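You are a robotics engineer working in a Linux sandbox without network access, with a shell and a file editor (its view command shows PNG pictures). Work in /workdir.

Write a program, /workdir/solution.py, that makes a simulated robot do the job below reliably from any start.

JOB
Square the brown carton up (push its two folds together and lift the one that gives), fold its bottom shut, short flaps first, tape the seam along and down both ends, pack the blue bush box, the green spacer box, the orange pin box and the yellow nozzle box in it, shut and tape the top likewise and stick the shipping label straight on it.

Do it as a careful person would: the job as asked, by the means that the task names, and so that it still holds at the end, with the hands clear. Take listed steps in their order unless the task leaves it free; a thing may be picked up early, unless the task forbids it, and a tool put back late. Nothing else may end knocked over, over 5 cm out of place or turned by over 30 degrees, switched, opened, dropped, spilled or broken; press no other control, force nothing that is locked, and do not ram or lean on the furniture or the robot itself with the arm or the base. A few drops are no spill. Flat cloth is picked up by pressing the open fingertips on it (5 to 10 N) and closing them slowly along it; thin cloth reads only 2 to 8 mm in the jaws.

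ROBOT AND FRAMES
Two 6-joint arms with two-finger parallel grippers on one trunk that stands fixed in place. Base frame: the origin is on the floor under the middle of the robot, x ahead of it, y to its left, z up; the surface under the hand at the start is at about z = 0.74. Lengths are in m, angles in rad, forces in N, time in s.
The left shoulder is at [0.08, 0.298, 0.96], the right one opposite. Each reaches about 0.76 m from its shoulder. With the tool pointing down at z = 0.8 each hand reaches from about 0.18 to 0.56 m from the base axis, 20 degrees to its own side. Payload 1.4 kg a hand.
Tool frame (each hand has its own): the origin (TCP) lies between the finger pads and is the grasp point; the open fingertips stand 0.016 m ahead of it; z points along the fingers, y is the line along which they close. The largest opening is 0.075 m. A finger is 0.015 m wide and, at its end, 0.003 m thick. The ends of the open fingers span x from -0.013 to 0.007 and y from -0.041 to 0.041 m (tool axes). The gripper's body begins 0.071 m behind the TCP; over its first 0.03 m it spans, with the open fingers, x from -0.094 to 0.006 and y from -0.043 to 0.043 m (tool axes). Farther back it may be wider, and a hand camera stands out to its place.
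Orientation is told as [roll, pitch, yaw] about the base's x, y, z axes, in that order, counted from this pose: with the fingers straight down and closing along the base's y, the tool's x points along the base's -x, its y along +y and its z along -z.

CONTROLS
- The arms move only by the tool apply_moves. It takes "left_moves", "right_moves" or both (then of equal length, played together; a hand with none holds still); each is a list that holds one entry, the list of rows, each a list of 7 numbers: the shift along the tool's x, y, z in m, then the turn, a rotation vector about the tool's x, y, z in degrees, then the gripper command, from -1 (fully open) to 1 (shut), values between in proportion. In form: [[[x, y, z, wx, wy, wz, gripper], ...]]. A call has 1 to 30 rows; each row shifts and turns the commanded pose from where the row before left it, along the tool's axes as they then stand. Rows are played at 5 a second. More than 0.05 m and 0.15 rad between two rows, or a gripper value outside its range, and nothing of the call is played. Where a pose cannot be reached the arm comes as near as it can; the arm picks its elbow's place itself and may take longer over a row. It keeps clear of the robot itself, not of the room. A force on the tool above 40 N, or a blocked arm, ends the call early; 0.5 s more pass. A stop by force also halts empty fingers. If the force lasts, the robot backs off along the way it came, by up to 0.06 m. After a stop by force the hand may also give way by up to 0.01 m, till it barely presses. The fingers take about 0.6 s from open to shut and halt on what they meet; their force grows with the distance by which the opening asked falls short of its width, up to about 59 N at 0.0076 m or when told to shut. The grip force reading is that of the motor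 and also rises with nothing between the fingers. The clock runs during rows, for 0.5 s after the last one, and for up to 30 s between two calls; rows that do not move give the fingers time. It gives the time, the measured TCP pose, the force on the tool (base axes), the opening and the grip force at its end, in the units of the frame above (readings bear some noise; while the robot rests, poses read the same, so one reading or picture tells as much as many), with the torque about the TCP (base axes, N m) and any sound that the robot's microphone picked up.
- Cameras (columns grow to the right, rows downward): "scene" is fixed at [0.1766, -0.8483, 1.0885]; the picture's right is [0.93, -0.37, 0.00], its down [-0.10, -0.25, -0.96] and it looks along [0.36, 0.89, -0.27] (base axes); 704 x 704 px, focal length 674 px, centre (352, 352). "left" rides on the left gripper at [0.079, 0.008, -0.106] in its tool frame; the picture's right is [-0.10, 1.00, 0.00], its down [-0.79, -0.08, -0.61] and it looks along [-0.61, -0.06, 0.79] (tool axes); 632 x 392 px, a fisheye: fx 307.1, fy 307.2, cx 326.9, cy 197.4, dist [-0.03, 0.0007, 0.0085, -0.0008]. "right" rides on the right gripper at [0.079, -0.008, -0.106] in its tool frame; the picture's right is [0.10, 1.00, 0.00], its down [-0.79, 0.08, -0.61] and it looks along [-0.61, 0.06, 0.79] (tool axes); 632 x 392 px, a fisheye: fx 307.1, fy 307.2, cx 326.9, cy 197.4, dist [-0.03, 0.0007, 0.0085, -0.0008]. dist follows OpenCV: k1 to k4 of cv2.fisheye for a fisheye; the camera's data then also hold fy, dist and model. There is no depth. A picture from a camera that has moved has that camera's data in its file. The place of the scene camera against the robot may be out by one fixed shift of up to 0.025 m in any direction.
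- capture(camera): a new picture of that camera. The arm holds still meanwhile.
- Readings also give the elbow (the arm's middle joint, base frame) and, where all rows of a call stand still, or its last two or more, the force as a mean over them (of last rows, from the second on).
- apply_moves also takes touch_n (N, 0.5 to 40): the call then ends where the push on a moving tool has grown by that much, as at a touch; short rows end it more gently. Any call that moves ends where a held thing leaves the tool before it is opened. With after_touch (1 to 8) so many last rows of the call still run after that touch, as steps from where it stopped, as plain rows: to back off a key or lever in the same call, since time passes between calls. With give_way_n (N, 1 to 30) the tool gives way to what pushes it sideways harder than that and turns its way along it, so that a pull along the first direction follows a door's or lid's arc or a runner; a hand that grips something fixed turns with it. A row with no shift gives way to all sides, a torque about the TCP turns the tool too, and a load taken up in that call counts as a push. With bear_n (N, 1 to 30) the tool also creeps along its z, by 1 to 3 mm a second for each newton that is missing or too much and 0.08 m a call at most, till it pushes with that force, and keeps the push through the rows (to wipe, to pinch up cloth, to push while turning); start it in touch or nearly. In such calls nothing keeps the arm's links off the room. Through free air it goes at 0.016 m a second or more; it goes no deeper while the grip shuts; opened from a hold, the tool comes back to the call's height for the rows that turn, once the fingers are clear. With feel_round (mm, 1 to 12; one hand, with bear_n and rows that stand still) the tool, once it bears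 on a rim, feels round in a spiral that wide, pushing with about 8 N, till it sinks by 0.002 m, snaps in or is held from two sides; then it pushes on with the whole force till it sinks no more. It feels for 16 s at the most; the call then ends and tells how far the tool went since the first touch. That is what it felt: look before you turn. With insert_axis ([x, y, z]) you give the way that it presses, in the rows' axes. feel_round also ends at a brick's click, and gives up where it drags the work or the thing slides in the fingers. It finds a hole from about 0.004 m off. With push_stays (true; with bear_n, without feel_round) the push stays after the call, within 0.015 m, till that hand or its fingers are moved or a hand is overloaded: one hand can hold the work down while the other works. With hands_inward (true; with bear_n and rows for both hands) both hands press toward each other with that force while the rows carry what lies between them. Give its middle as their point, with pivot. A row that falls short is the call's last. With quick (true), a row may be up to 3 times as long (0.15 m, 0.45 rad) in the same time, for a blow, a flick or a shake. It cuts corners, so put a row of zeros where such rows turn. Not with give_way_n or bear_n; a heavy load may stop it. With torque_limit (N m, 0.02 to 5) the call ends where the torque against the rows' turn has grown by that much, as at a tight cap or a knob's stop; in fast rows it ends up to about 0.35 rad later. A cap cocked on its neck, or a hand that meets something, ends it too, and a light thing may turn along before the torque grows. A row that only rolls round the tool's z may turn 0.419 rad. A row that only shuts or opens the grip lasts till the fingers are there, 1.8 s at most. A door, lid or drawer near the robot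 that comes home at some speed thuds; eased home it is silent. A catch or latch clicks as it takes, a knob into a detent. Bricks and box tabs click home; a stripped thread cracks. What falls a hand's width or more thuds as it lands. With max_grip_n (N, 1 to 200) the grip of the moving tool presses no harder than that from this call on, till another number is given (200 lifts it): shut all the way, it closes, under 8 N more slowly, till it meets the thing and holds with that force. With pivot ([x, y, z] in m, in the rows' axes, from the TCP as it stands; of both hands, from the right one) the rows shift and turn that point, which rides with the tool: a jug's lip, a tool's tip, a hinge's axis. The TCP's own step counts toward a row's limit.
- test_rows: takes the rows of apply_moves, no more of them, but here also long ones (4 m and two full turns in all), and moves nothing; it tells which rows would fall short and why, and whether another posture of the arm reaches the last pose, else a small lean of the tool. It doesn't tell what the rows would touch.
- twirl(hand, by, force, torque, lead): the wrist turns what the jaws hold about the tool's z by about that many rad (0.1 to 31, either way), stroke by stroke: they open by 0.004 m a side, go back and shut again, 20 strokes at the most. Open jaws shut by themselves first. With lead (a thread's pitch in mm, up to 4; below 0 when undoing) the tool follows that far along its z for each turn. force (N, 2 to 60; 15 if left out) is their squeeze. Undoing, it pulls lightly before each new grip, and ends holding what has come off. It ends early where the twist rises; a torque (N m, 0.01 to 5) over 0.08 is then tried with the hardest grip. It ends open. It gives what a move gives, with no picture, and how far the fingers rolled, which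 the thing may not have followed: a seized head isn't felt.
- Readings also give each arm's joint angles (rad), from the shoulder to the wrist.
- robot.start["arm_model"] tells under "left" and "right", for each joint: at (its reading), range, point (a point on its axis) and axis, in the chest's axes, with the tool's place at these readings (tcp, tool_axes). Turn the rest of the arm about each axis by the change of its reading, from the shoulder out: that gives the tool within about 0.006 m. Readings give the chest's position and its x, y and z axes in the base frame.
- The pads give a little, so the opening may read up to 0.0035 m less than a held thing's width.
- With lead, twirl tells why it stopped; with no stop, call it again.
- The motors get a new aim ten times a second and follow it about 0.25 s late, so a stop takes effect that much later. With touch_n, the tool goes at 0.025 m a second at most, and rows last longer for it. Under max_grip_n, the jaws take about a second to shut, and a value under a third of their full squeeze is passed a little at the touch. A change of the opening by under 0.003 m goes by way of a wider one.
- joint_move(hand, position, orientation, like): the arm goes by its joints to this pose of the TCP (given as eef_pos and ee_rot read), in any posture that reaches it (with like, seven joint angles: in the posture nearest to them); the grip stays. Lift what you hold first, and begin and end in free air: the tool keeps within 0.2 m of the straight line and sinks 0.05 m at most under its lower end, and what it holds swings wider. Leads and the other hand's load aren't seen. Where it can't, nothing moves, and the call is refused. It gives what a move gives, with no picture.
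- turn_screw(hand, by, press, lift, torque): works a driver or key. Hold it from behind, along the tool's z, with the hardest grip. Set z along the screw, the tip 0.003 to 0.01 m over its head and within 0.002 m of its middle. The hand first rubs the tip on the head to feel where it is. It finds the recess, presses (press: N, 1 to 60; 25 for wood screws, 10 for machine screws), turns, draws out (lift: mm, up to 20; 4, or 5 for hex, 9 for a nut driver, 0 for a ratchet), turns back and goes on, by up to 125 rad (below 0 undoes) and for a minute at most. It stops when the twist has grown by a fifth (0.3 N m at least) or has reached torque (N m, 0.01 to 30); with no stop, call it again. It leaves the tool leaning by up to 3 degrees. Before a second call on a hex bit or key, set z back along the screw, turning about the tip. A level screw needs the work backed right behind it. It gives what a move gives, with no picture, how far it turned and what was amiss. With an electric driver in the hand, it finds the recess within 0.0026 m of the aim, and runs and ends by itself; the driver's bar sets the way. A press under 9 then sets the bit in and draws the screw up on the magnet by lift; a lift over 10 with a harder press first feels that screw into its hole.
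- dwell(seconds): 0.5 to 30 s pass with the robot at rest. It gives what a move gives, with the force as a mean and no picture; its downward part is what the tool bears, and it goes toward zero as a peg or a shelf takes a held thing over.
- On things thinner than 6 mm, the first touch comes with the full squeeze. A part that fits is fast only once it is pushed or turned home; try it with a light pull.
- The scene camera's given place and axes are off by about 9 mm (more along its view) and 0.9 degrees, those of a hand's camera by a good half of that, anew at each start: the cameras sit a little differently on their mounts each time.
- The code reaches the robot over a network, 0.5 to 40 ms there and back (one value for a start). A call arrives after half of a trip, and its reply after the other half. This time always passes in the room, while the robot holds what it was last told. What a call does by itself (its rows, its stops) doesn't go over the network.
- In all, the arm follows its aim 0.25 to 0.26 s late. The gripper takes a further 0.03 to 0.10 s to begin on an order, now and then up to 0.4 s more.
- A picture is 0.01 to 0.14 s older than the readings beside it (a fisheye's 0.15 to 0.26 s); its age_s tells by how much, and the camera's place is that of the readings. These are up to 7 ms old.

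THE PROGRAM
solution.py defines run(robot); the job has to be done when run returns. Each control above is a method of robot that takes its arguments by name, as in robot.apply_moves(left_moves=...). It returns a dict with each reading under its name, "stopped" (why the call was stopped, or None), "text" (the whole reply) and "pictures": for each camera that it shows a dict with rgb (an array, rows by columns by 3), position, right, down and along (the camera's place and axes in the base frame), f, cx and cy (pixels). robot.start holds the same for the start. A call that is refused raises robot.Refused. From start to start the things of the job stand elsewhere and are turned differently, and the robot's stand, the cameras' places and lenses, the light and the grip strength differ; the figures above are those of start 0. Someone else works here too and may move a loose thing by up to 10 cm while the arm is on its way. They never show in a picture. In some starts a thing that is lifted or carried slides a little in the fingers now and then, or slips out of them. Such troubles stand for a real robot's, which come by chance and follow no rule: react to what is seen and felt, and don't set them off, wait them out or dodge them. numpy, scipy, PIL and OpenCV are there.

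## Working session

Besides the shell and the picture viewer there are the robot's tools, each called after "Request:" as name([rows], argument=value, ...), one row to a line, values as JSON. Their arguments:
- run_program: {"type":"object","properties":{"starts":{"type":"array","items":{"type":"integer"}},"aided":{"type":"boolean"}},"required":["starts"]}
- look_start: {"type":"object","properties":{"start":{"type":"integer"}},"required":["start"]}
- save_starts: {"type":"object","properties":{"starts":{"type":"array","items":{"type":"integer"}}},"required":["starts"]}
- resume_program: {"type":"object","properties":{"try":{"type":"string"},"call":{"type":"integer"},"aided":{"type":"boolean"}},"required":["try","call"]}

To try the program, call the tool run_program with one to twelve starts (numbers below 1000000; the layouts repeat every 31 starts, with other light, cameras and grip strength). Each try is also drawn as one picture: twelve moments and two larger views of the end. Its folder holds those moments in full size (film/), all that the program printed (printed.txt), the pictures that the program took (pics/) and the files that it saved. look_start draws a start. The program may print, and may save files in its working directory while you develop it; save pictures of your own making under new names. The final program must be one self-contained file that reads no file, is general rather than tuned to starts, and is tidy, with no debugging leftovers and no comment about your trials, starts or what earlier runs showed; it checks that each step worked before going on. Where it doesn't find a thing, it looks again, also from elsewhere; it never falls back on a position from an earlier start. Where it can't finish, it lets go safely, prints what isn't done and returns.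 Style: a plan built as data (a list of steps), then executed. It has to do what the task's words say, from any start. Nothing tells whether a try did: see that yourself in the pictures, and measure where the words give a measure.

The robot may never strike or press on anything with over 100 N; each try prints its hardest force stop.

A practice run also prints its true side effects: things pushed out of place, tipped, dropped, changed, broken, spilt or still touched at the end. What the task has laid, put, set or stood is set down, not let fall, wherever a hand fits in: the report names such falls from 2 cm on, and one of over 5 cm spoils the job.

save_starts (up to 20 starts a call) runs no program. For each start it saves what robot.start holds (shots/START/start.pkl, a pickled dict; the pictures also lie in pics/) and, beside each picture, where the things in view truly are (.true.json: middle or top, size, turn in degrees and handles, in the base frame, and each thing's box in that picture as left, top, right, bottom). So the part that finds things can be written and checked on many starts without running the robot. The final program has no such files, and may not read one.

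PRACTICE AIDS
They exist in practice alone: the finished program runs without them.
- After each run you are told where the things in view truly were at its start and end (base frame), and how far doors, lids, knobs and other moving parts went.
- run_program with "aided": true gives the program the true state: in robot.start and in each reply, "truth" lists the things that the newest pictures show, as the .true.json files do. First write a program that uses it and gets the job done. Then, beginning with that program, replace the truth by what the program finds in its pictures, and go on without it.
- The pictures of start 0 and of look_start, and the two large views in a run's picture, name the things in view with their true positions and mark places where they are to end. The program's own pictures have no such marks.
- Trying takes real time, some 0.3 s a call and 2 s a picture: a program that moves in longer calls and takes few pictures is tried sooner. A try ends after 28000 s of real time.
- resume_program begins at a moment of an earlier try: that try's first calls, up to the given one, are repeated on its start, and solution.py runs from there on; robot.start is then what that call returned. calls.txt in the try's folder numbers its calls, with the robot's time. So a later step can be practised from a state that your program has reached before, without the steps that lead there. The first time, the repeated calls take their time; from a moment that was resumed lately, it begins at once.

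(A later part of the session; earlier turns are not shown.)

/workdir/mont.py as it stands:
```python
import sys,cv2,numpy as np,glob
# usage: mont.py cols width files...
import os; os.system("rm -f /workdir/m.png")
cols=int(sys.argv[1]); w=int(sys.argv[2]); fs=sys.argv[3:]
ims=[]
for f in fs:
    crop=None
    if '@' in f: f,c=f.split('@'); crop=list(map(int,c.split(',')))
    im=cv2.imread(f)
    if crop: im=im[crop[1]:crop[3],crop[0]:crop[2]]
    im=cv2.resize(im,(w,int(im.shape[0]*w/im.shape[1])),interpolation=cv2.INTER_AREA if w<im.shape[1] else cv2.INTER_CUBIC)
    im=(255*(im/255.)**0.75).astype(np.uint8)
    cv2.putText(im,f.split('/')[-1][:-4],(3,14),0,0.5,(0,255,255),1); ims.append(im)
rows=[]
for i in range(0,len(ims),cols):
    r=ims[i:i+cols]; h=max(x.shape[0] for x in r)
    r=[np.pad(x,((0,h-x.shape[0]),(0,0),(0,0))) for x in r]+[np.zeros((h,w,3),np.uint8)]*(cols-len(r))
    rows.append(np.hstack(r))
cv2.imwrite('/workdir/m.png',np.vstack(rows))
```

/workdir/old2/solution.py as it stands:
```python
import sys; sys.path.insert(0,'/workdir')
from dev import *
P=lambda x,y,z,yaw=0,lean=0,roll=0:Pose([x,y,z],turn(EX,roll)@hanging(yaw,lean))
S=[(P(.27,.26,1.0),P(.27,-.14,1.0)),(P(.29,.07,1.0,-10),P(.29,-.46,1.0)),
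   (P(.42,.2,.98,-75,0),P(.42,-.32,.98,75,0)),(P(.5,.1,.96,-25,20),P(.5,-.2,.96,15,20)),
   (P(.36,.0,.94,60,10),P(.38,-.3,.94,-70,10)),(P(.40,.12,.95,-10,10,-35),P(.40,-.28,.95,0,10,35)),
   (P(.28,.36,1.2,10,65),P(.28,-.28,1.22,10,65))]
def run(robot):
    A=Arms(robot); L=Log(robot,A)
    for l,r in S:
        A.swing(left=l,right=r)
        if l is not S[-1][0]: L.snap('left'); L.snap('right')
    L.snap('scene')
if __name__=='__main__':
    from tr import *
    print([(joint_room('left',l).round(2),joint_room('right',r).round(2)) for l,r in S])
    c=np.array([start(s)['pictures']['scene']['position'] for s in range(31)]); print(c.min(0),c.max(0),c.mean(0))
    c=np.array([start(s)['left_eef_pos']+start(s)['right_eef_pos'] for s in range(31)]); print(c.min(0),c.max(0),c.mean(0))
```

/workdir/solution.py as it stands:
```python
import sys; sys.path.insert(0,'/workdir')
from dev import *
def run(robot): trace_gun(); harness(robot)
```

```bash
cd /workdir && sed -n '/^== 14/,$p' runs/110_start1006/log.txt | cut -c1-230 | sed -n '1,75p'; cat src/a_motion.py | sed -n '215,380p'
```

```text
== 14 tape the top
#495 t756 take_gun:88>travel:78 |r [408 -565 860] F[-3 2 0] w70.3 c[395 -196 792] t90 btf=87 ftf=90 ltf=90 rbf=90 rtf=96 rw=92
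#496 t756 take_gun:89>find:153 right
   fit red [379 -585] [34.0] a0.92 n116
#497 t758 ready_gun:225>take_gun:94 |r [423 -571 770] F[0 0 3] w70.3 c[395 -196 792] t90 btf=87 fbf=90 ftf=90 ltf=90 rbf=90 rtf=96 rw=92
#498 t760 ready_gun:225>take_gun:95 |r [422 -570 769] F[-1 0 0] w21.8 c[395 -196 792] t90 btf=87 fbf=90 ftf=90 ltf=90 rbf=90 rtf=96 rw=92
#499 t761 ready_gun:225>take_gun:97 |r [424 -570 782] F[1 0 -6] w21.8 c[395 -196 792] t90 btf=87 fbf=90 ftf=90 ltf=90 rbf=90 rtf=96 rw=92
#500 t766 lay_strip:272>travel:78 |r [487 -486 793] F[-7 3 -4] w21.8 c[395 -197 792] t90 btf=87 fbf=90 ftf=90 ltf=90 rbf=90 rtf=96 rw=92
#501 t772 lay_strip:272>travel:78 |r [588 -277 1083] F[4 -1 -3] w21.8 c[395 -197 792] t90 btf=87 fbf=90 ftf=90 ltf=90 rbf=90 rtf=96 rw=92
#502 t774 lay_strip:272>travel:78 |r [576 -186 1083] F[1 0 -4] w21.8 c[395 -197 792] t90 btf=87 fbf=90 ftf=90 ltf=90 rbf=90 rtf=96 rw=92
#503 t774 lay_strip:274>seen_grip:242 left
#504 t774 lay_strip:274>seen_grip:242 scene
   fit red [5 1] [-0.0, -13.237, -2.533] a0.33 n109
#505 t775 lay_strip:275>roll_tape:253 |r [576 -186 1083] F[2 0 -5] w21.8 c[395 -197 792] t90 btf=87 fbf=90 ftf=90 ltf=90 rbf=90 rtf=96 rw=92
#506 t776 lay_strip:275>roll_tape:253 |r [594 -193 1008] F[-3 1 -4] w21.8 c[395 -197 792] t90 btf=87 fbf=90 ftf=90 ltf=90 rbf=90 rtf=96 rw=92
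#507 t777 lay_strip:275>roll_tape:253 |r [578 -185 1008] F[6 -1 -4] w21.8 c[395 -197 792] t90 btf=87 fbf=90 ftf=90 ltf=90 rbf=90 rtf=96 rw=92
#508 t779 lay_strip:275>roll_tape:253 |r [570 -183 1007] F[7 -2 -3] w21.8 c[395 -197 792] t90 btf=87 fbf=90 ftf=90 ltf=90 rbf=90 rtf=96 rw=92
#509 t780 lay_strip:275>roll_tape:253 |r [569 -181 1006] F[9 -5 -5] w21.8 c[395 -197 792] t90 btf=87 fbf=90 ftf=90 ltf=90 rbf=90 rtf=96 rw=92
#510 t780 lay_strip:275>roll_tape:253 |r [568 -180 1010] F[3 -3 -6] w21.8 c[395 -197 792] t90 btf=87 fbf=90 ftf=90 ltf=90 rbf=90 rtf=96 rw=92
#511 t781 lay_strip:275>roll_tape:253 |r [569 -179 1024] F[-1 -1 -6] w21.8 c[395 -197 792] t90 btf=87 fbf=90 ftf=90 ltf=90 rbf=90 rtf=96 rw=92
#512 t782 lay_strip:275>roll_tape:253 |r [569 -179 1034] F[3 -1 -6] w21.8 c[395 -197 792] t90 btf=87 fbf=90 ftf=90 ltf=90 rbf=90 rtf=96 rw=92
#513 t783 lay_strip:275>roll_tape:253 |r [568 -178 1047] F[5 0 -8] w21.8 c[395 -197 792] t90 btf=87 fbf=90 ftf=90 ltf=90 rbf=90 rtf=96 rw=92
#514 t784 lay_strip:275>roll_tape:253 |r [568 -179 1055] F[4 -1 -5] w21.8 c[395 -197 792] t90 btf=87 fbf=90 ftf=90 ltf=90 rbf=90 rtf=96 rw=92
#515 t785 lay_strip:275>roll_tape:253 |r [576 -185 1063] F[-4 2 -6] w21.8 c[395 -197 792] t90 btf=87 fbf=90 ftf=90 ltf=90 rbf=90 rtf=96 rw=92
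#516 t786 lay_strip:275>roll_tape:253 |r [547 -170 1084] F[6 0 -3] w21.8 c[395 -197 792] t90 btf=87 fbf=90 ftf=90 ltf=90 rbf=90 rtf=96 rw=92
#517 t786 lay_strip:276>seen_grip:242 left
#518 t786 lay_strip:276>seen_grip:242 scene
   fit red [6 4] [0.0, -13.779, -2.656] a0.36 n111
#519 t788 lay_strip:277>roll_tape:253 |r [519 -157 1082] F[-3 2 -6] w21.8 c[395 -197 792] t90 btf=88 fbf=90 ftf=90 ltf=90 rbf=90 rtf=96 rw=92
#520 t789 lay_strip:277>roll_tape:253 |r [520 -164 1055] F[1 -3 -3] w21.8 c[395 -197 792] t90 btf=88 fbf=90 ftf=90 ltf=90 rbf=90 rtf=96 rw=92
#521 t790 lay_strip:277>roll_tape:253 |r [518 -153 1043] F[7 -2 -3] w21.8 c[395 -197 792] t90 btf=88 fbf=90 ftf=90 ltf=90 rbf=90 rtf=96 rw=92
#522 t791 lay_strip:277>roll_tape:253 |r [511 -144 1037] F[9 -2 -4] w21.8 c[395 -197 792] t90 btf=88 fbf=90 ftf=90 ltf=90 rbf=90 rtf=96 rw=92
#523 t792 lay_strip:277>roll_tape:253 |r [495 -140 1042] F[9 -2 -4] w21.8 c[395 -197 792] t90 btf=88 fbf=90 ftf=90 ltf=90 rbf=90 rtf=96 rw=92
#524 t793 lay_strip:277>roll_tape:253 |r [482 -137 1045] F[11 -3 -4] w22.0 c[395 -197 792] t90 btf=88 fbf=90 ftf=90 ltf=90 rbf=90 rtf=96 rw=92
#525 t794 lay_strip:277>roll_tape:253 |r [472 -134 1051] F[12 -3 -4] w22.2 c[395 -197 792] t90 btf=88 fbf=90 ftf=90 ltf=90 rbf=90 rtf=96 rw=92
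#526 t795 lay_strip:277>roll_tape:253 |r [453 -118 1070] F[3 -2 3] w22.2 c[395 -197 792] t90 btf=88 fbf=90 ftf=90 ltf=90 rbf=90 rtf=96 rw=92
#527 t796 lay_strip:277>roll_tape:253 |r [407 -92 1064] F[2 2 -5] w21.8 c[395 -197 792] t90 btf=88 fbf=90 ftf=90 ltf=90 rbf=90 rtf=96 rw=92
#528 t800 tape_seam:323>lay_strip:280 |l [481 33 919] F[-11 1 20] w8.5 c[398 -116 793] t90 btf=35 fbf=90 ftf=53 ltf=88 rbf=90 rtf=96 rw=92
#529 t801 lay_strip:282>roll_tape:253 |r [432 -106 1077] F[2 1 1] w21.8 c[398 -116 793] t90 btf=35 fbf=90 ftf=53 ltf=88 rbf=90 rtf=96 rw=92
#530 t802 lay_strip:282>roll_tape:253 |r [386 -97 1100] F[8 2 1] w21.8 c[398 -116 793] t90 btf=36 fbf=90 ftf=53 ltf=88 rbf=90 rtf=96 rw=92
#531 t803 lay_strip:282>roll_tape:253 |r [361 -85 1112] F[8 0 1] w21.8 c[398 -116 793] t90 btf=36 fbf=90 ftf=53 ltf=88 rbf=90 rtf=96 rw=92
#532 t804 lay_strip:282>roll_tape:253 |r [341 -74 1110] F[5 -5 4] w21.8 c[398 -115 793] t90 btf=36 fbf=90 ftf=53 ltf=88 rbf=90 rtf=96 rw=92
#533 t806 lay_strip:282>roll_tape:253 |r [317 -60 1094] F[6 -3 3] w22.3 c[400 -114 798] t92 btf=39 fbf=90 ftf=53 ltf=88 rbf=90 rtf=96 rw=92
#534 t807 lay_strip:282>roll_tape:253 |r [268 -30 1061] F[4 0 1] w21.8 c[400 -111 793] t90 btf=37 fbf=90 ftf=25 ltf=88 rbf=90 rtf=100 rw=92
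#535 t808 lay_strip:282>roll_tape:253 |r [264 -19 1046] F[2 0 0] w21.8 c[400 -111 793] t90 btf=37 fbf=90 ftf=32 ltf=88 rbf=90 rtf=96 rw=92
#536 t809 lay_strip:282>roll_tape:253 |r [248 -19 1035] F[4 0 2] w21.8 c[400 -111 792] t90 btf=37 fbf=90 ftf=28 ltf=88 rbf=90 rtf=96 rw=92
#537 t810 lay_strip:282>roll_tape:253 |r [225 -17 1029] F[4 1 3] w21.8 c[400 -111 792] t90 btf=37 fbf=90 ftf=17 ltf=88 rbf=90 rtf=96 rw=92
#538 t812 tape_seam:323>lay_strip:283 |l [468 -33 879] F[3 -2 1] w0.0 c[413 -128 792] t90 btf=51 fbf=90 ftf=11 ltf=89 rbf=90 rtf=96 rw=92stopped in row 6 (left hand): the held thing left the tool; the commanded pose is now the mea
#539 t813 tape_seam:323>lay_strip:283 |r [231 -26 1026] F[3 0 3] w21.8 c[413 -128 792] t90 btf=51 fbf=90 ftf=10 ltf=89 rbf=90 rtf=96 rw=92
#540 t814 tape_seam:323>lay_strip:284 |l [464 -58 842] F[-5 3 1] w0.0 c[413 -128 792] t90 btf=51 fbf=90 ftf=10 ltf=89 rbf=90 rtf=105 rw=92
#541 t816 tape_seam:323>lay_strip:284 |l [455 -52 820] F[1 -2 3] w0.0 c[413 -128 792] t90 btf=67 fbf=90 ftf=10 ltf=89 rbf=90 rtf=121 rw=92
#542 t817 lay_strip:285>roll_tape:253 |r [208 -12 1036] F[3 1 -7] w21.8 c[410 -130 792] t90 btf=67 fbf=90 ltf=89 rbf=90 rtf=122 rw=92
#543 t818 lay_strip:285>roll_tape:253 |r [157 23 1008] F[2 -3 -4] w21.8 c[410 -130 792] t90 btf=67 fbf=90 ftf=17 ltf=89 rbf=90 rtf=122 rw=92
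#544 t820 lay_strip:285>roll_tape:253 |r [152 27 970] F[1 0 -1] w21.8 c[410 -130 792] t90 btf=67 fbf=90 ftf=17 ltf=89 rbf=90 rtf=122 rw=92
#545 t821 lay_strip:285>roll_tape:253 |r [163 21 970] F[0 2 -5] w21.8 c[410 -130 792] t90 btf=67 fbf=90 ftf=17 ltf=89 rbf=90 rtf=122 rw=92
#546 t822 lay_strip:285>roll_tape:253 |r [183 11 969] F[0 -1 -1] w21.8 c[410 -130 792] t90 btf=67 fbf=90 ftf=17 ltf=89 rbf=90 rtf=122 rw=92
#547 t822 lay_strip:285>roll_tape:253 |r [174 20 978] F[0 1 -6] w21.8 c[410 -130 792] t90 btf=67 fbf=90 ftf=17 ltf=89 rbf=90 rtf=122 rw=92
#548 t823 lay_strip:285>roll_tape:253 |r [186 7 976] F[0 1 -5] w21.8 c[410 -130 792] t90 btf=67 fbf=90 ftf=17 ltf=89 rbf=90 rtf=122 rw=92
#549 t824 lay_strip:285>roll_tape:253 |r [174 20 966] F[0 -1 -2] w21.8 c[410 -130 792] t90 btf=67 fbf=90 ftf=17 ltf=89 rbf=90 rtf=122 rw=92
#550 t826 lay_strip:285>roll_tape:253 |r [211 12 958] F[-2 0 -1] w21.8 c[410 -130 792] t90 btf=67 fbf=90 ftf=20 ltf=89 rbf=90 rtf=122 rw=92
#551 t827 lay_strip:285>roll_tape:253 |r [174 23 952] F[1 -2 -6] w21.8 c[410 -130 792] t90 btf=67 fbf=90 ftf=20 ltf=89 rbf=90 rtf=122 rw=92
#552 t829 lay_strip:285>roll_tape:253 |r [217 11 946] F[-2 2 -2] w21.8 c[410 -130 792] t90 btf=67 fbf=90 ftf=20 ltf=89 rbf=90 rtf=122 rw=92
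#553 t830 lay_strip:285>roll_tape:253 |r [179 21 946] F[1 0 -7] w21.8 c[410 -130 792] t90 btf=67 fbf=90 ftf=20 ltf=89 rbf=90 rtf=122 rw=92
#554 t832 lay_strip:285>roll_tape:253 |r [218 6 939] F[-4 4 -7] w21.8 c[411 -130 792] t90 btf=67 fbf=90 ftf=20 ltf=89 rbf=90 rtf=122 rw=92
#555 t833 lay_strip:285>roll_tape:253 |r [173 26 948] F[1 0 -5] w21.8 c[411 -130 792] t90 btf=67 fbf=90 ftf=20 ltf=89 rbf=90 rtf=122 rw=92
#556 t836 lay_strip:285>roll_tape:253 |r [228 -1 1035] F[1 0 -6] w21.8 c[411 -130 792] t90 btf=67 fbf=90 ftf=20 ltf=89 rbf=90 rtf=122 rw=92
#557 t838 lay_strip:285>roll_tape:253 |r [237 -12 1122] F[-2 -1 -9] w21.8 c[411 -130 792] t90 btf=67 fbf=90 ftf=20 ltf=89 rbf=90 rtf=122 rw=92
#558 t841 tape_seam:323>lay_strip:286 |l [490 53 898] F[4 -2 0] w0.0 c[414 -124 792] t90 btf=46 fbf=90 ftf=20 ltf=88 rbf=90 rtf=96 rw=92
#559 t848 lay_gun:173>travel:78 |r [474 -333 976] F[-6 2 -2] w21.9 c[469 -203 792] t90 in[555 -195 748] y96.0 btf=46 fbf=90 ftf=55 ltf=88 rbf=90 rtf=96 rw=92
#560 t851 lay_gun:173>travel:78 |r [401 -591 823] F[0 0 -4] w21.8 c[491 -189 792] t90 in[578 -196 748] y86.0 btf=40 fbf=90 ftf=32 rbf=90 rtf=96 rw=92
#561 t852 tape_seam:324>lay_gun:173 |r [412 -590 806] F[-3 4 1] w21.8 c[491 -189 792] t90 in[578 -196 748] y86.0 btf=40 fbf=90 ftf=32 rbf=90 rtf=96 rw=92
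#562 t854 tape_seam:324>lay_gun:173 |r [414 -591 790] F[2 -4 0] w21.8 c[491 -189 792] t90 in[578 -196 748] y86.0 btf=40 fbf=90 ftf=32 rbf=90 rtf=96 rw=92
#563 t857 tape_seam:324>lay_gun:176 |r [394 -594 871] F[1 1 -1] w69.8 c[491 -189 792] t90 in[578 -196 748] y86.0 btf=40 fbf=90 ftf=32 rbf=90 rtf=96 rw=92
#564 t859 is_taped:308>travel:78 |l [297 5 926] F[3 -2 0] w74.9 c[491 -189 792] t90 in[578 -196 748] y86.0 btf=40 fbf=90 ftf=32 ltf=88 rbf=90 rtf=96 rw=92
#565 t866 is_taped:308>travel:78 |r [507 -432 899] F[3 -3 1] w74.8 c[491 -189 792] t90 in[578 -196 748] y86.0 btf=40 fbf=90 ftf=32 ltf=88 rbf=90 rtf=96 rw=92
    for side in (-1, 1):
        for x, z, r in ((-0.002, 0.013, 0.003), (-0.007, 0.004, 0.004), (0.001, 0.004, 0.004), (-0.012, -0.008, 0.005),
                        (0, -0.008, 0.006), (-0.025, -0.023, 0.007), (-0.003, -0.024, 0.009), (-0.005, -0.043, 0.012),
                        (-0.04, -0.04, 0.01), (-0.065, -0.05, 0.008), (-0.086, -0.055, 0.008)):
            balls.append([(x, side * (gap / 2 + r), z, r)])
    return np.vstack(balls)


def carried(pose, balls):
    return np.c_[pose @ balls[:, :3], balls[:, 3]]


def arm_balls(hand, pose, gap):
    """Balls (base frame) that fill the whole arm."""
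    root, elbow, end, wrist = arm_posture(hand, pose)[2]
    motor = unit(np.cross(wrist - end, np.cross(EZ, root - shoulder(hand))))
    bend = unit(np.cross(end - elbow, np.cross(EZ, root - shoulder(hand))))
    links = ((wrist, end, 0.036, 3), (wrist + 0.04 * motor, wrist + 0.07 * motor, 0.034, 2),
             (end, elbow + 0.06 * bend, 0.036, 8), (elbow, root, 0.042, 7))
    return np.vstack([carried(pose, gripper_balls(gap))] + [chain((*a, r), (*b, r), n) for a, b, r, n in links])


def ball_gap(some, others):
    return np.min(np.linalg.norm(some[:, None, :3] - others[:, :3], axis=2) - some[:, None, 3] - others[:, 3])


def body_gap(hand, pose, balls):
    """How far balls that ride with the tool keep from the shoulders and their own upper arm."""
    root, elbow, *_ = arm_posture(hand, pose)[2]
    body = [chain((*root, 0.06), (*elbow, 0.05), 6), chain((0.05, -0.3, 0.94, 0.08), (0.05, 0.3, 0.94, 0.08), 2)]
    return ball_gap(carried(pose, balls), np.vstack(body))


class Arms:
    """Turns true tool poses into the rows that the robot plays, allowing for the joints' offsets."""

    def __init__(self, robot):
        self.robot = robot
        self.last = robot.start
        self.offsets = {h: np.zeros(6) for h in HANDS}
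        self.sent = {h: self.reading(h) for h in HANDS}
        self.gap = {h: self.width(h) for h in HANDS}
        self.heard, self.unsure = "", set()

    def reading(self, hand):
        R = Rotation.from_euler("xyz", self.last[hand + "_ee_rot"]).as_matrix()
        return Pose(self.last[hand + "_eef_pos"], R @ DOWN)

    def corrected(self, hand, pose):
        return arm_pose(hand, arm_posture(hand, pose)[0] + self.offsets[hand])

    def pose(self, hand):
        return self.corrected(hand, self.reading(hand))

    def aim(self, hand):
        return self.corrected(hand, self.sent[hand])

    def width(self, hand):
        return self.last[hand + "_gripper_width"]

    def force(self, hand):
        return np.array(self.last.get(hand + "_mean force", self.last[hand + "_contact_force"]))

    def play(self, legs, speed=0.2, spin=40.0, **options):
        """Each leg names a pose and/or a gap ("left_gap") per hand, and may set speed, spin or rows.

        Returns why the move ended early, or None."""
        hands = [h for h in HANDS if any(h in leg or h + "_gap" in leg for leg in legs)]
        at, gap = {h: self.aim(h) for h in hands}, dict(self.gap)
        track = []
        for leg in legs:
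            count = leg.get("rows", 1)
            for h in hands:
                far, angle = at[h].apart(leg.get(h, at[h]))
                count = max(count, far / min(0.046, leg.get("speed", speed) / 5),
                            angle / min(0.14, np.radians(leg.get("spin", spin)) / 5))
                gap[h] = leg.get(h + "_gap", gap[h])
            for share in np.linspace(0, 1, int(np.ceil(count - 1e-6)) + 1)[1:]:
                poses = {h: arm_pose(h, reachable_angles(h, at[h].toward(leg.get(h, at[h]), share), self.offsets[h]))
                         for h in hands}
                before = track[-1][0] if track else self.sent
                parts = 1 + int(max(np.max(before[h].apart(poses[h]) / vec(0.0495, 0.149)) for h in hands))
                track += [({h: before[h].toward(poses[h], (i + 1) / parts) for h in hands}, dict(gap))
                          for i in range(parts)]
            at = {h: leg.get(h, at[h]) for h in hands}
        self.heard = ""
        for first in range(0, len(track), 30):
            rows, sent = {h: [] for h in hands}, dict(self.sent)
            for poses, gaps in track[first:first + 30]:
                for h in hands:
                    step = sent[h].inv() @ poses[h]
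                    grip = float(np.clip(1 - 2 * gaps[h] / OPENING, -1, 1))
                    rows[h].append([*step.p.tolist(), *np.degrees(rotvec(step.R)).tolist(), grip])
                    sent[h], self.gap[h] = poses[h], gaps[h]
            still = {h: self.reading(h) for h in HANDS if h not in hands}
            self.last = self.robot.apply_moves(**{h + "_moves": [rows[h]] for h in hands}, **options)
            self.sent = sent
            self.heard += " ".join(line for line in self.last["text"].splitlines() if "heard" in line)
            if self.last["stopped"]:
                return self.after_stop(still)
            if "out of reach" in self.last["text"]:
                self.sent.update({h: self.reading(h) for h in hands})
                self.unsure.update(hands)
                return "out of reach"
        return None

    def after_stop(self, still):
        """A stop leaves both hands aiming where they stood, so a still one that was pressing on something presses anew."""
        reason = self.last["stopped"]
        pressing = {h: self.aim(h) for h, stood in still.items() if stood.apart(self.sent[h])[0] > 0.008}
        self.sent, self.unsure = {h: still.get(h, self.reading(h)) for h in HANDS}, set(HANDS)
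        if pressing:
            self.play([pressing], speed=0.08)
        self.last = {**self.last, "stopped": reason}
        return reason

    def settle(self, hand):
        """After a stop a hand's aim is known only roughly, till it hangs free and empty as now."""
        if hand in self.unsure:
            self.unsure.remove(hand)
            goal = self.aim(hand)
            if self.lag(hand, goal) > 0.003:
                self.sent[hand] = self.reading(hand)
                self.go(hand, goal)

    def go(self, hand, *poses, gap=None, **options):
        legs = [{hand: pose} for pose in poses]
        if gap is not None:
            legs[0][hand + "_gap"] = gap
        return self.play(legs, **options)

    def lag(self, hand, pose):
        return np.linalg.norm(self.pose(hand) @ TIP - pose @ TIP)

    def follow(self, legs, force=9.0, **options):
        """Play the legs one by one, each time aiming further by what the arms gave way, up to about `force`."""
        most = force * vec(0.5, 0.6, 0.4, 0.24, 0.18, 0.1) / STIFFNESS
        for leg in legs:
            further = {}
            for h in set(HANDS) & set(leg):
                give = arm_posture(h, self.aim(h))[0] - arm_posture(h, self.pose(h))[0]
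                give[3] += np.sum((give - np.clip(give, -most, most))[1:3])
                further[h] = arm_pose(h, reachable_angles(h, leg[h]) + np.clip(0.9 * give, -most, most))
            trouble = self.play([{**leg, **further}], **options)
            if trouble or any(self.lag(h, leg[h]) > 0.025 for h in further):
                return trouble or "held up"
        return None

    def bear(self, hand, pose, force):
        """Press with a force on a surface that lies about where the pose has the fingertips."""
        self.go(hand, pose, loaded(hand, pose, 0.6 * force), speed=0.08)
        met = pose.moved(unit(force) * (unit(force) @ (self.pose(hand) @ TIP - pose @ TIP)))
        self.go(hand, loaded(hand, met, force), speed=0.08)
        return met

    def swing(self, *goals, **options):
        """Free move through the given legs along straight lines in joint space."""
        at, legs = {h: arm_posture(h, self.aim(h))[0] for h in HANDS}, []
        for goal in goals:
            ends = {h: reachable_angles(h, goal[h]) for h in HANDS if h in goal}
            count = 1 + int(max(np.abs(q - at[h]).max() for h, q in ends.items()) / 0.1)
            legs += [{**goal, **{h: arm_pose(h, at[h] + (q - at[h]) * (i + 1) / count) for h, q in ends.items()}}
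                     for i in range(count)]
            at.update(ends)
        return self.play(legs, speed=0.3, spin=42.0, **options)
```

```bash
cd /workdir && grep -n "def trace_gun" -A28 dev.py; grep -E "^#?(49[5-9]|5[0-2][0-9]) " runs/110_start1006/gun.txt | cut -c1-200; ls runs/110_start1006 | grep -E "o5[012]"; python3 mont.py 2 640 runs/110_start1006/o503_left.png runs/110_start1006/o504_scene.png runs/110_start1006/o517_left.png runs/110_start1006/o518_scene.png; grep -h -A1 "seen_grip.*scene" runs/110_*/log.txt | grep fit
```

```text
157:def trace_gun():
158-    _go=Arms.go
159-    def go(self,hand,*a,**k):
160-        r=_go(self,hand,*a,**k)
161-        if 'roll_tape' in [f.name for f in traceback.extract_stack()]: gs(R.job,str(R.n))
162-        return r
163-    Arms.go=go
164-_tc=tape_contrast
165-def tape_contrast(*a):
166-    r=_tc(*a)
167-    if R: R.log.write(('%.2f'%r if r is not None else '-')+' ')
168-    return r
169-_it=is_taped
170-def is_taped(*a):
171-    r=_it(*a); R.log.write('contrast\n')
172-    if not r: print('NOT TAPED',end=' ')
173-    return r
174-def lab(job,t=''):
175-    x=R.now.get('shipping label'); K=job.bench.standing
176-    print(t,R.n,x and '%s %s %s y%.1f t%s %s'%(mm(x['centre']),mm(K.inv()@vec(*x['centre'])),mm(x['size']),wrap(x['yaw']+90-K.yaw,180),x['tilt'],x['foot_top_z']),'tip',mm(K.inv()@job.arms.pose('left')@TIP),'w%.1f'%(1000*job.arms.width('left')),job.arms.heard)
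505 r[167 -1 32] true[172 105 21] s-23 h4 t9 c[6 -79 -47]  E[0 2 -2]
506 r[161 0 -41] true[164 104 -51] s-23 h1 t2 c[6 -79 -47]  E[0 2 -2]
507 r[143 0 -42] true[148 102 -53] s-22 h1 t2 c[6 -79 -47]  E[0 1 -1]
508 r[131 -2 -42] true[143 100 -52] s-22 h1 t2 c[6 -79 -47]  E[-5 3 -2]
509 r[131 -1 -43] true[143 101 -54] s-22 h0 t3 c[6 -79 -47]  E[-5 3 -1]
510 r[130 -1 -38] true[143 98 -50] s-22 h1 t3 c[6 -79 -47]  E[-5 2 0]
511 r[130 0 -25] true[144 100 -37] s-22 h1 t3 c[6 -79 -47]  E[-5 3 -1]
512 r[130 0 -15] true[144 100 -27] s-22 h1 t3 c[6 -79 -47]  E[-5 2 0]
513 r[130 0 -2] true[143 100 -14] s-22 h1 t3 c[6 -79 -47]  E[-5 3 -1]
514 r[130 0 7] true[143 100 -6] s-22 h1 t3 c[6 -79 -47]  E[-5 2 0]
515 r[143 -1 14] true[148 104 2] s-22 h0 t3 c[6 -79 -47]  E[0 4 -3]
516 r[134 0 33] true[140 104 22] s-23 h3 t9 c[6 -79 -47]  E[0 2 -2]
519 r[122 1 32] true[130 104 21] s-23 h4 t15 c[6 -79 -47]  E[0 2 -2]
520 r[126 -15 6] true[142 85 -9] s-20 h1 t17 c[6 -79 -47]  E[-2 2 -3]
521 r[124 -7 -6] true[143 92 -21] s-20 h1 t19 c[6 -79 -47]  E[-3 3 -3]
522 r[121 -2 -11] true[144 97 -25] s-20 h2 t21 c[6 -79 -47]  E[-5 2 -2]
523 r[115 -6 -4] true[142 89 -18] s-19 h2 t25 c[6 -79 -47]  E[-5 5 -4]
524 r[109 -10 0] true[142 84 -12] s-19 h1 t28 c[6 -79 -47]  E[-7 5 -4]
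525 r[103 -12 7] true[143 81 -3] s-19 h0 t31 c[6 -79 -47]  E[-7 6 -5]
526 r[84 6 27] true[116 105 23] s-22 h5 t32 c[6 -79 -47]  E[-5 4 -8]
527 r[-17 6 14] true[-15 123 6] s-26 h6 t11 c[6 -79 -47]  E[0 -3 -2]
529 r[50 17 32] true[58 154 45] s-33 h12 t25 c[-26 -4 -46]  E[-2 0 -8]
o503_left.png
o504_scene.png
o517_left.png
o518_scene.png
   fit red [2 3] [-0.001, 0.353, -1.486] a0.71 n178
   fit red [1 2] [-0.0, 0.497, -0.21] a0.66 n168
   fit red [5 1] [-0.0, -13.237, -2.533] a0.33 n109
   fit red [6 4] [0.0, -13.779, -2.656] a0.36 n111
   fit red [3 3] [-0.0, -0.981, -2.123] a0.64 n193
   fit red [1 3] [-0.0, 1.581, -0.503] a0.60 n203
   fit red [5 1] [-0.0, -3.996, -1.98] a0.78 n122
   fit red [0 2] [-0.0, -0.127, 0.246] a0.73 n127
   fit red [4 5] [-0.0, -0.877, -1.804] a0.73 n189
   fit red [1 2] [-0.0, 0.512, 0.222] a0.71 n180
   fit red [3 3] [-0.0, -0.731, -1.359] a0.82 n138
   fit red [1 2] [0.0, 1.046, -0.392] a0.76 n130
   fit red [6 3] [-0.001, -0.196, -0.095] a0.66 n148
   fit red [2 2] [-0.001, -0.093, -0.009] a0.63 n156
   fit red [11 3] [-0.0, -0.46, -0.244] a0.73 n107
   fit red [2 2] [-0.0, 0.154, -0.017] a0.78 n104
   fit red [1 -1] [-0.0, 1.014, -2.011] a0.71 n127
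   fit red [1 3] [-0.0, 0.105, -0.272] a0.75 n125
   fit red [4 4] [-0.001, -0.651, -1.3] a0.67 n155
   fit red [1 1] [-0.001, -0.131, 0.463] a0.61 n152
   fit red [5 1] [-0.0, -0.956, -0.562] a0.81 n98
   fit red [2 2] [-0.0, -0.071, 0.056] a0.78 n99
   fit red [4 3] [-0.0, -0.48, -2.226] a0.69 n155
   fit red [0 2] [-0.0, 0.514, 0.179] a0.68 n139
   fit red [2 2] [0.0, 1.718, -2.514] a0.69 n103
   fit red [-1 2] [0.0, -0.926, 0.281] a0.78 n101
   fit red [1 2] [0.0, 1.268, -2.016] a0.70 n103
   fit red [0 2] [0.0, -0.708, -0.067] a0.76 n97
   fit red [4 2] [-0.0, 0.609, -1.559] a0.77 n189
   fit red [-1 4] [-0.0, -0.162, -1.411] a0.75 n167
   fit red [3 2] [0.0, 0.804, -2.015] a0.91 n131
   fit red [1 1] [0.0, 0.589, 0.436] a0.79 n131
   fit red [3 2] [-0.0, 0.836, -2.326] a0.88 n131
   fit red [1 1] [0.0, -0.472, 0.248] a0.83 n133
   fit red [1 2] [-0.0, 0.81, -2.319] a0.85 n133
   fit red [1 1] [0.0, -0.354, 0.305] a0.85 n132
   fit red [3 8] [0.0, 0.822, -1.576] a0.70 n144
   fit red [1 1] [0.0, 0.109, 0.074] a0.67 n135
   fit red [4 7] [0.0, 1.083, -1.558] a0.85 n82
   fit red [0 2] [0.0, -0.039, -0.1] a0.85 n80
   fit red [5 3] [-0.001, -0.45, -0.947] a0.70 n134
   fit red [2 0] [-0.001, -0.851, 0.786] a0.65 n123
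   fit red [2 2] [-0.0, -1.628, 0.345] a0.80 n78
   fit red [3 2] [-0.0, -0.552, -0.097] a0.82 n79
```

View /workdir/m.png

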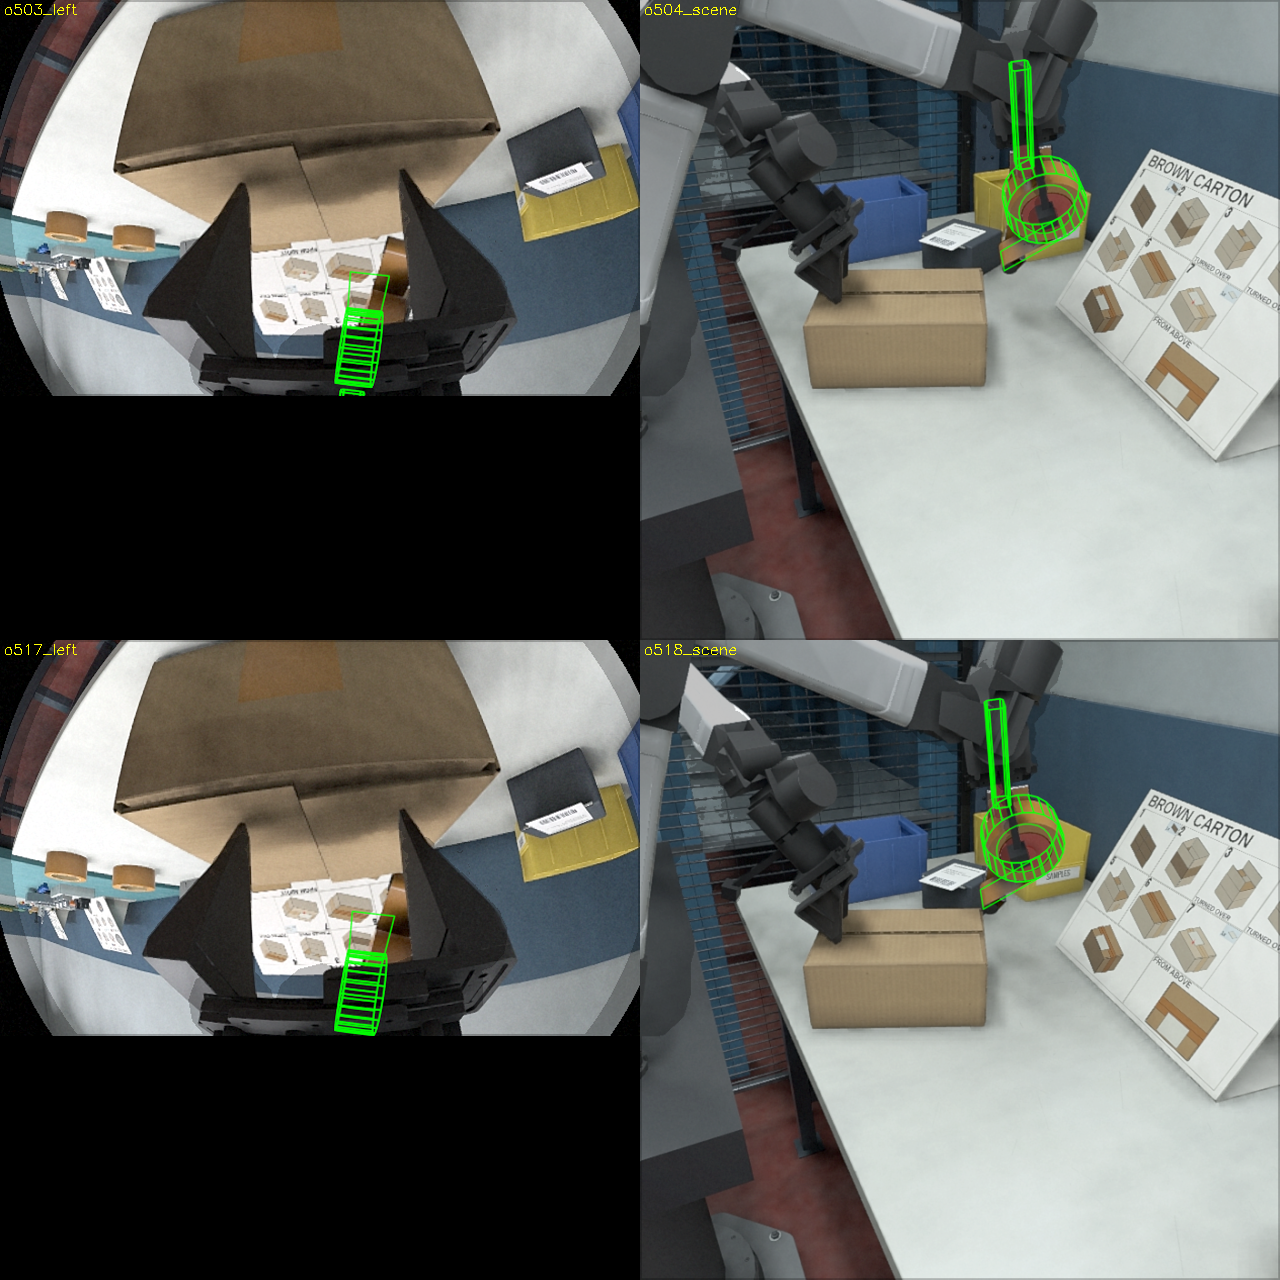

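```bash
cd /workdir && sed -n 1,156p dev.py | cut -c1-220; cat src/z_plan.py; sed -n 1,10p src/e_poses.py; grep -n "gun_taken" src/*.py
```

```text
import glob, os, sys, time, pickle, traceback, shutil
SRC=os.environ.get('SRC','/workdir/src')
_text=''
for _f in sorted(glob.glob(SRC+'/*.py')):
    _t=open(_f).read(); _text+=_t; exec(compile(_t, _f, 'exec'))
del run
np.set_printoptions(precision=3,suppress=True,linewidth=170)
mm=lambda v:'['+' '.join('%d'%round(1000*x) for x in np.ravel(v))+']'
rd=lambda v:'['+' '.join('%d'%round(x) for x in np.ravel(v))+']'
def draw(im,v,pts,col=(0,255,0),s=1,closed=False,pose=None):
    pts=np.array(pts,float)
    if closed: pts=np.vstack([pts,pts[:1]])
    P=np.vstack([np.linspace(a,b,12) for a,b in zip(pts[:-1],pts[1:])])
    uv=(v.project(P,pose)+.5)*s-.5
    cv2.polylines(im,[np.round(np.clip(uv,-5000,5000)*8).astype(np.int32)],False,col,1,cv2.LINE_AA,3)
def canvas(v,s=1): return cv2.resize(np.ascontiguousarray(v.rgb[...,::-1]),None,fx=s,fy=s,interpolation=cv2.INTER_CUBIC)
def overlay(v,shapes,s=1):
    im=canvas(v,s); h=cv2.resize(v.hidden.astype(np.uint8),im.shape[1::-1])>0; im[h]=im[h]*.7
    for sh in shapes:
        if sh.carrier and not len(sh.values) and sh.carrier!=v.name: continue
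        C=sh.build(sh.values); C=v.tools[sh.carrier]@C if sh.carrier else C
        for c,F in sh.parts:
            for f in F: draw(im,v,C[list(f)],s=s,closed=True)
    return im
class Proxy:
    def __init__(s,robot): s.robot,s.start,s.Refused,s.n,s.t=robot,robot.start,robot.Refused,0,robot.start['t']; s.T={}; s.now={}; s.job=None; s.note(robot.start); s.log=open('log.txt','w',1)
    def note(s,r):
        s.t=r.get('t',s.t)
        if r.get('truth'): s.now={x['name']:x for x in r['truth']}; s.T.update(s.now)
    def __getattr__(s,name):
        def call(**k):
            r=getattr(s.robot,name)(**k); s.n+=1; s.note(r)
            who=[f for f in traceback.extract_stack()[:-1] if '/src' in f.filename and 'a_motion' not in f.filename and 'c_fit' not in f.filename or f.filename.endswith('solution.py')]
            o='#%d t%.0f %s'%(s.n,s.t,'>'.join('%s:%d'%(f.name,f.lineno) for f in who[-2:]))
            if name=='capture': r['pictures'][k['camera']]['call']=s.n; s.log.write(o+' '+k['camera']+'\n'); return r
            notes=[l[:130] for l in r['text'].split('\n') if not l.startswith(('left_','right_','t:','chest','stops so')) and 'joints allow' not in l]
            if [x for x in notes if x not in('heard: rip','heard: snap') and 'as much as was asked' not in x]: s.notes=getattr(s,'__dict__').get('notes',0)+1; s.notes<5 and print('  NOTE',o,' '.join(notes).replace('appro
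            for h in HANDS:
                if h+'_moves' in k: o+=' |%s %s F%s w%.1f'%(h[0],mm(r[h+'_eef_pos']),rd(r[h+'_contact_force']),1000*r[h+'_gripper_width'])
            s.log.write(o+' '+carton_text(s.now)+' '.join(notes)+'\n')
            return r
        return call
def carton_text(T):
    o=''
    for n,x in T.items():
        if n=='brown carton inside': o+='in%s y%s '%(mm(x['top']),x['yaw'])
        elif n=='shipping label' and x['centre'][2]>.83: o+='L%s y%s t%s '%(mm(x['centre']),x['yaw'],x['tilt'])
        elif n=='brown carton': o+='c%s t%s '%(mm(x['centre']),x['tilt'])
    return o+' '.join('%s=%.0f'%(''.join(w[0] for w in n.split()[2:]),x['now']) for n,x in sorted(T.items()) if 'now' in x and (abs(x['now'])>2 or 'right wall' in n) and 'left wall' not in n and 'back wall' not in n)
R=None; DRAWN={}
_view=Sight.view
def view(self,name,picture):
    v=_view(self,name,picture); v.call=picture.get('call',0)
    if R:
        pickle.dump(dict(name=name,pic=picture,T=R.now,last={k:x for k,x in self.arms.last.items() if k not in('pictures','truth')},errors=self.errors,white=self.white),open('v%03d.pkl'%v.call,'wb'))
        DRAWN[v.call]=(v,{})
    return v
Sight.view=view
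_fit=Sight.fit
def fit(self,views,shapes,*a,**k):
    _fit(self,views,shapes,*a,**k)
    if R:
        for v in views:
            for sh in shapes: DRAWN.setdefault(v.call,(v,{}))[1][str(sh.parts)[:40]+str(sh.carrier)]=sh
        if max(sh.agreement for sh in shapes)>.3: R.log.write('   fit '+' '.join('%s %s %s a%.2f n%d'%(sh.parts[0][0],mm(sh.values[:2]),np.round(sh.values[2:],3 if sh.carrier else 0).tolist(),sh.agreement,sh.sought) for 
Sight.fit=fit
def flush():
    for c,(v,sh) in DRAWN.items(): cv2.imwrite('o%03d_%s.png'%(c,v.name),overlay(v,sh.values()))
    DRAWN.clear()
def save(job,i):
    a=job.arms; r,l=a.robot,a.last; a.robot=None; a.last={k:x for k,x in l.items() if k not in('pictures','truth')}
    pickle.dump((job,i,R.n,R.T),open('state_%02d_%d_%.1f.pk'%(i,R.n,R.t),'wb')); a.robot,a.last=r,l
def begin(robot,state=None):
    global R
    R=Proxy(robot); i=0; open('src.txt','w').write(_text)
    if robot.start['t']>1:
        best=None
        for f in sorted(glob.glob('/workdir/runs/*/state_*.pk')):
            if abs(float(f.split('_')[-1][:-3])-robot.start['t'])<8:
                x=pickle.load(open(f,'rb')); e=sum(np.abs(vec(*x[0].arms.last[h+'_eef_pos'])-robot.start[h+'_eef_pos']).sum() for h in HANDS)+.002*abs(float(f.split('_')[-1][:-3])-robot.start['t'])
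                if best is None or e<=best[0]: best=(e,f,x)
        job,i,R.n,T=best[2]; R.T={**T,**R.T}; print('from',best[1][14:],'%.4f'%best[0]); job.arms.robot=R; job.arms.last=robot.start
    else: job=Job(R)
    R.job=job; return job,i
def harness(robot,last=99,after=None):
    job,i=begin(robot)
    try:
        for i in range(i,min(last+1,len(PLAN))):
            title,step,*a=PLAN[i]; R.log.write('== %d %s\n'%(i,title)); step(job,*a); flush()
            job.arms.last=R.dwell(seconds=.5); save(job,i+1); print('%d#%d'%(i,R.n),end=' ')
        if after: after(job,R)
        if last==99: lab(job,'DONE')
    except Failed as e: print('FAILED',i,'#%d'%R.n,e)
    except Exception: print(traceback.format_exc()[-900:])
    flush()
def report(job,name):
    B=job.bench
    if name=='survey': return 'edge %.2f end %.2f bin%s sq%s %d w%s'%(B.edge,B.end,mm(B.bin.p[:2]),mm(B.squaring.p[:2]),round(B.squaring.yaw),mm(B.work.p[:2]))
    return carton_text(R.now) if name!='make_room' else ''
def state(run,i):
    return pickle.load(open(glob.glob('/workdir/runs/%s*/state_%02d_*'%(run,i))[0],'rb'))
def loadview(f):
    d=pickle.load(open(f,'rb'))
    class X: start=dict(d['last'],pictures={})
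    S=Sight(Arms(X)); S.white=d['white']; S.errors=d['errors']; S.arms.offsets={h:S.errors[S.SLOTS[h]][:6] for h in HANDS}
    return S.view(d['name'],d['pic']),S,d['T']
def show(job,tag='',frame=None,hands=HANDS,at=TIP):
    A=job.arms; F=frame or Pose(); o='%s #%d'%(tag,R.n)
    for h in hands:
        m=A.pose(h); p=at[h] if isinstance(at,dict) else at
        o+=' |%s %s r%s F%s'%(h[0],mm(F.inv()@(m@p)),rd(F.R.T@np.degrees(rotvec(m.R@A.aim(h).R.T))),rd(F.R.T@A.force(h)))
    print(o,carton_text(R.now))
def mark(job,i):
    job.arms.last=R.dwell(seconds=.5); save(job,i); print('mark #%d'%R.n)
def snap(job,*cams): job.sight.look(*(cams or ['scene'])); flush()
def ang(n):
    v=[x['now'] for k,x in R.now.items() if k.endswith(n)]
    return v[0] if v else None
FINE={}
_play=Arms.play
def play(self,legs,**k):
    names=[f.name for f in traceback.extract_stack()]
    hit=[n for n in names if n in FINE]
    if not hit or 'swing' in names: return _play(self,legs,**k)
    for leg in legs:
        r=_play(self,[leg],**k)
        if FINE[hit[-1]]: snap(R.job,*FINE[hit[-1]].split())
        if r: return r
Arms.play=play
_begin=begin
def begin(robot):
    job,i=_begin(robot)
    vars(job.bench).setdefault('flaps',OPEN)
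    if job.bench.edge and not getattr(job.bench,'roll',None): job.bench.roll=placed(job.bench.edge+.14,job.bench.gun_home.p[1]-.16,0)
    for k,v in vars(Bench()).items(): vars(job.bench).setdefault(k,v)
    vars(job.arms).setdefault("unsure",set(HANDS))
    return job,i
def true_gun(A,gr):
    x=[x for x in A.last['truth'] if 'gun' in x['name']][0]; G=A.pose('right')@gr.inv()
    def mk(v): return Pose(G.p+v[:3],Rotation.from_rotvec(v[3:]).as_matrix()@G.R)
    def f(v):
        g=mk(v); r=[(g@vec(.0934,.017,0)-x['centre'])/.0003,[(np.degrees(np.arccos(g.R[2,2]))-x['tilt'])/.3,wrap(g.yaw-x['yaw'])/.3*min(1,3*np.hypot(*g.R[:2,0]))],v[:3]/.01,v[3:]/.03]
        if 'handles' in x: r.append((g.p-x['handles'][0])/.0003)
        return np.concatenate(r)
    return mk(least_squares(f,np.zeros(6)).x)
def gs(job,t=''):
    A=job.arms; K=job.bench.standing; gr=TAPING_GRIP
    f=lambda g:'%s s%.0f h%.0f t%.0f'%(mm(g@ROLLER),np.degrees(np.arcsin(g.R[2,2])),np.degrees(np.arcsin(g.R[0,2])),np.degrees(np.arctan2(g.R[0,0],-g.R[2,0])))
    try: tr=f(K.inv()@true_gun(A,gr))
    except Exception: tr='?'
    c=R.now.get('brown carton')
    o='%s r%s true%s c%s %s'%(t,mm(K.inv()@A.pose('right')@gr.inv()@ROLLER),tr,mm(K.inv()@vec(*c['centre'])) if c else '',A.heard)
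    q=arm_posture('right',A.pose('right'))[0]; J=twists('right',q); P=A.pose('right'); g=P@gr.inv()
    tau=STIFFNESS*(arm_posture('right',A.aim('right'))[0]-q)-J@np.r_[GUN_WEIGHT,np.cross(g@GUN_MIDDLE-P.p,GUN_WEIGHT)]
    M=J[:,:3]+np.cross(J[:,3:],g@ROLLER-P.p); w=vec(1,1,1,8,8,8)[:,None]; o+=' E'+rd(K.R.T@np.linalg.lstsq(M*w,tau*w[:,0],rcond=None)[0])
    open('gun.txt','a').write(o+'\n')


PLAN = [
    ("look the table over", survey),
    ("make room for the carton", make_room),
    ("square the carton up", square_up),
    ("stand it bottom up", stand_bottom_up),
    ("bring it to the working place", steer),
    ("fold the bottom shut", fold_flaps),
    ("tape the bottom", tape_seam),
    ("turn the carton over", turn_over),
    ("bring it to the working place again", steer),
    ("pack the blue bush box", pack, "blue"),
    ("pack the green spacer box", pack, "green"),
    ("pack the orange pin box", pack, "orange"),
    ("pack the yellow nozzle box", pack, "yellow"),
    ("fold the top shut", fold_flaps),
    ("tape the top", tape_seam),
    ("put the tape gun back", return_gun),
    ("stick the label on", stick_label),
    ("take the hands clear", stand_clear),
]


def run(robot):
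    job = Job(robot)
    for number, (_, step, *details) in enumerate(PLAN):
        try:
            step(job, *details)
        except (Failed, robot.Refused) as trouble:
            print(f"Stopped: {trouble}.")
            print("Not done: " + "; ".join(title for title, *_ in PLAN[number:]) + ".")
            with suppress(Failed, robot.Refused):
                stand_clear(job)
            return
    print("Done.")


CRADLE_GAP, WIDE_CRADLE = 0.014, 0.026
CLAMP_GAPS = {"left": 0.0, "right": 0.06}
# Slant, pitch and the share of the carton's roll that the hand follows. Under about 50 degrees of slant the
# slippery finger touches in place of its pad.
CLAMP_STYLES = {"left": [(62, pitch, share) for share in (0, 0.25, 0.5, -0.25) for pitch in (30, 45, 60, 15, 75, 0)],
                "right": list(product((62, 70), (70, 80, 60, 90, 50, 100, 40, 30), (1,)))}


src/f_bench.py:60:        self.bin = self.roll = self.feeder = self.gun = self.gun_home = self.gun_taken = self.flat = None
src/k_tape.py:101:    bench.gun_taken, bench.gun, job.loads["right"] = (bench.gun, grip), None, carried(grip.inv(), GUN_BALLS)
src/k_tape.py:226:            return bench.gun_taken[0]
src/m_label.py:183:        lay_gun(job, *bench.gun_taken)
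```

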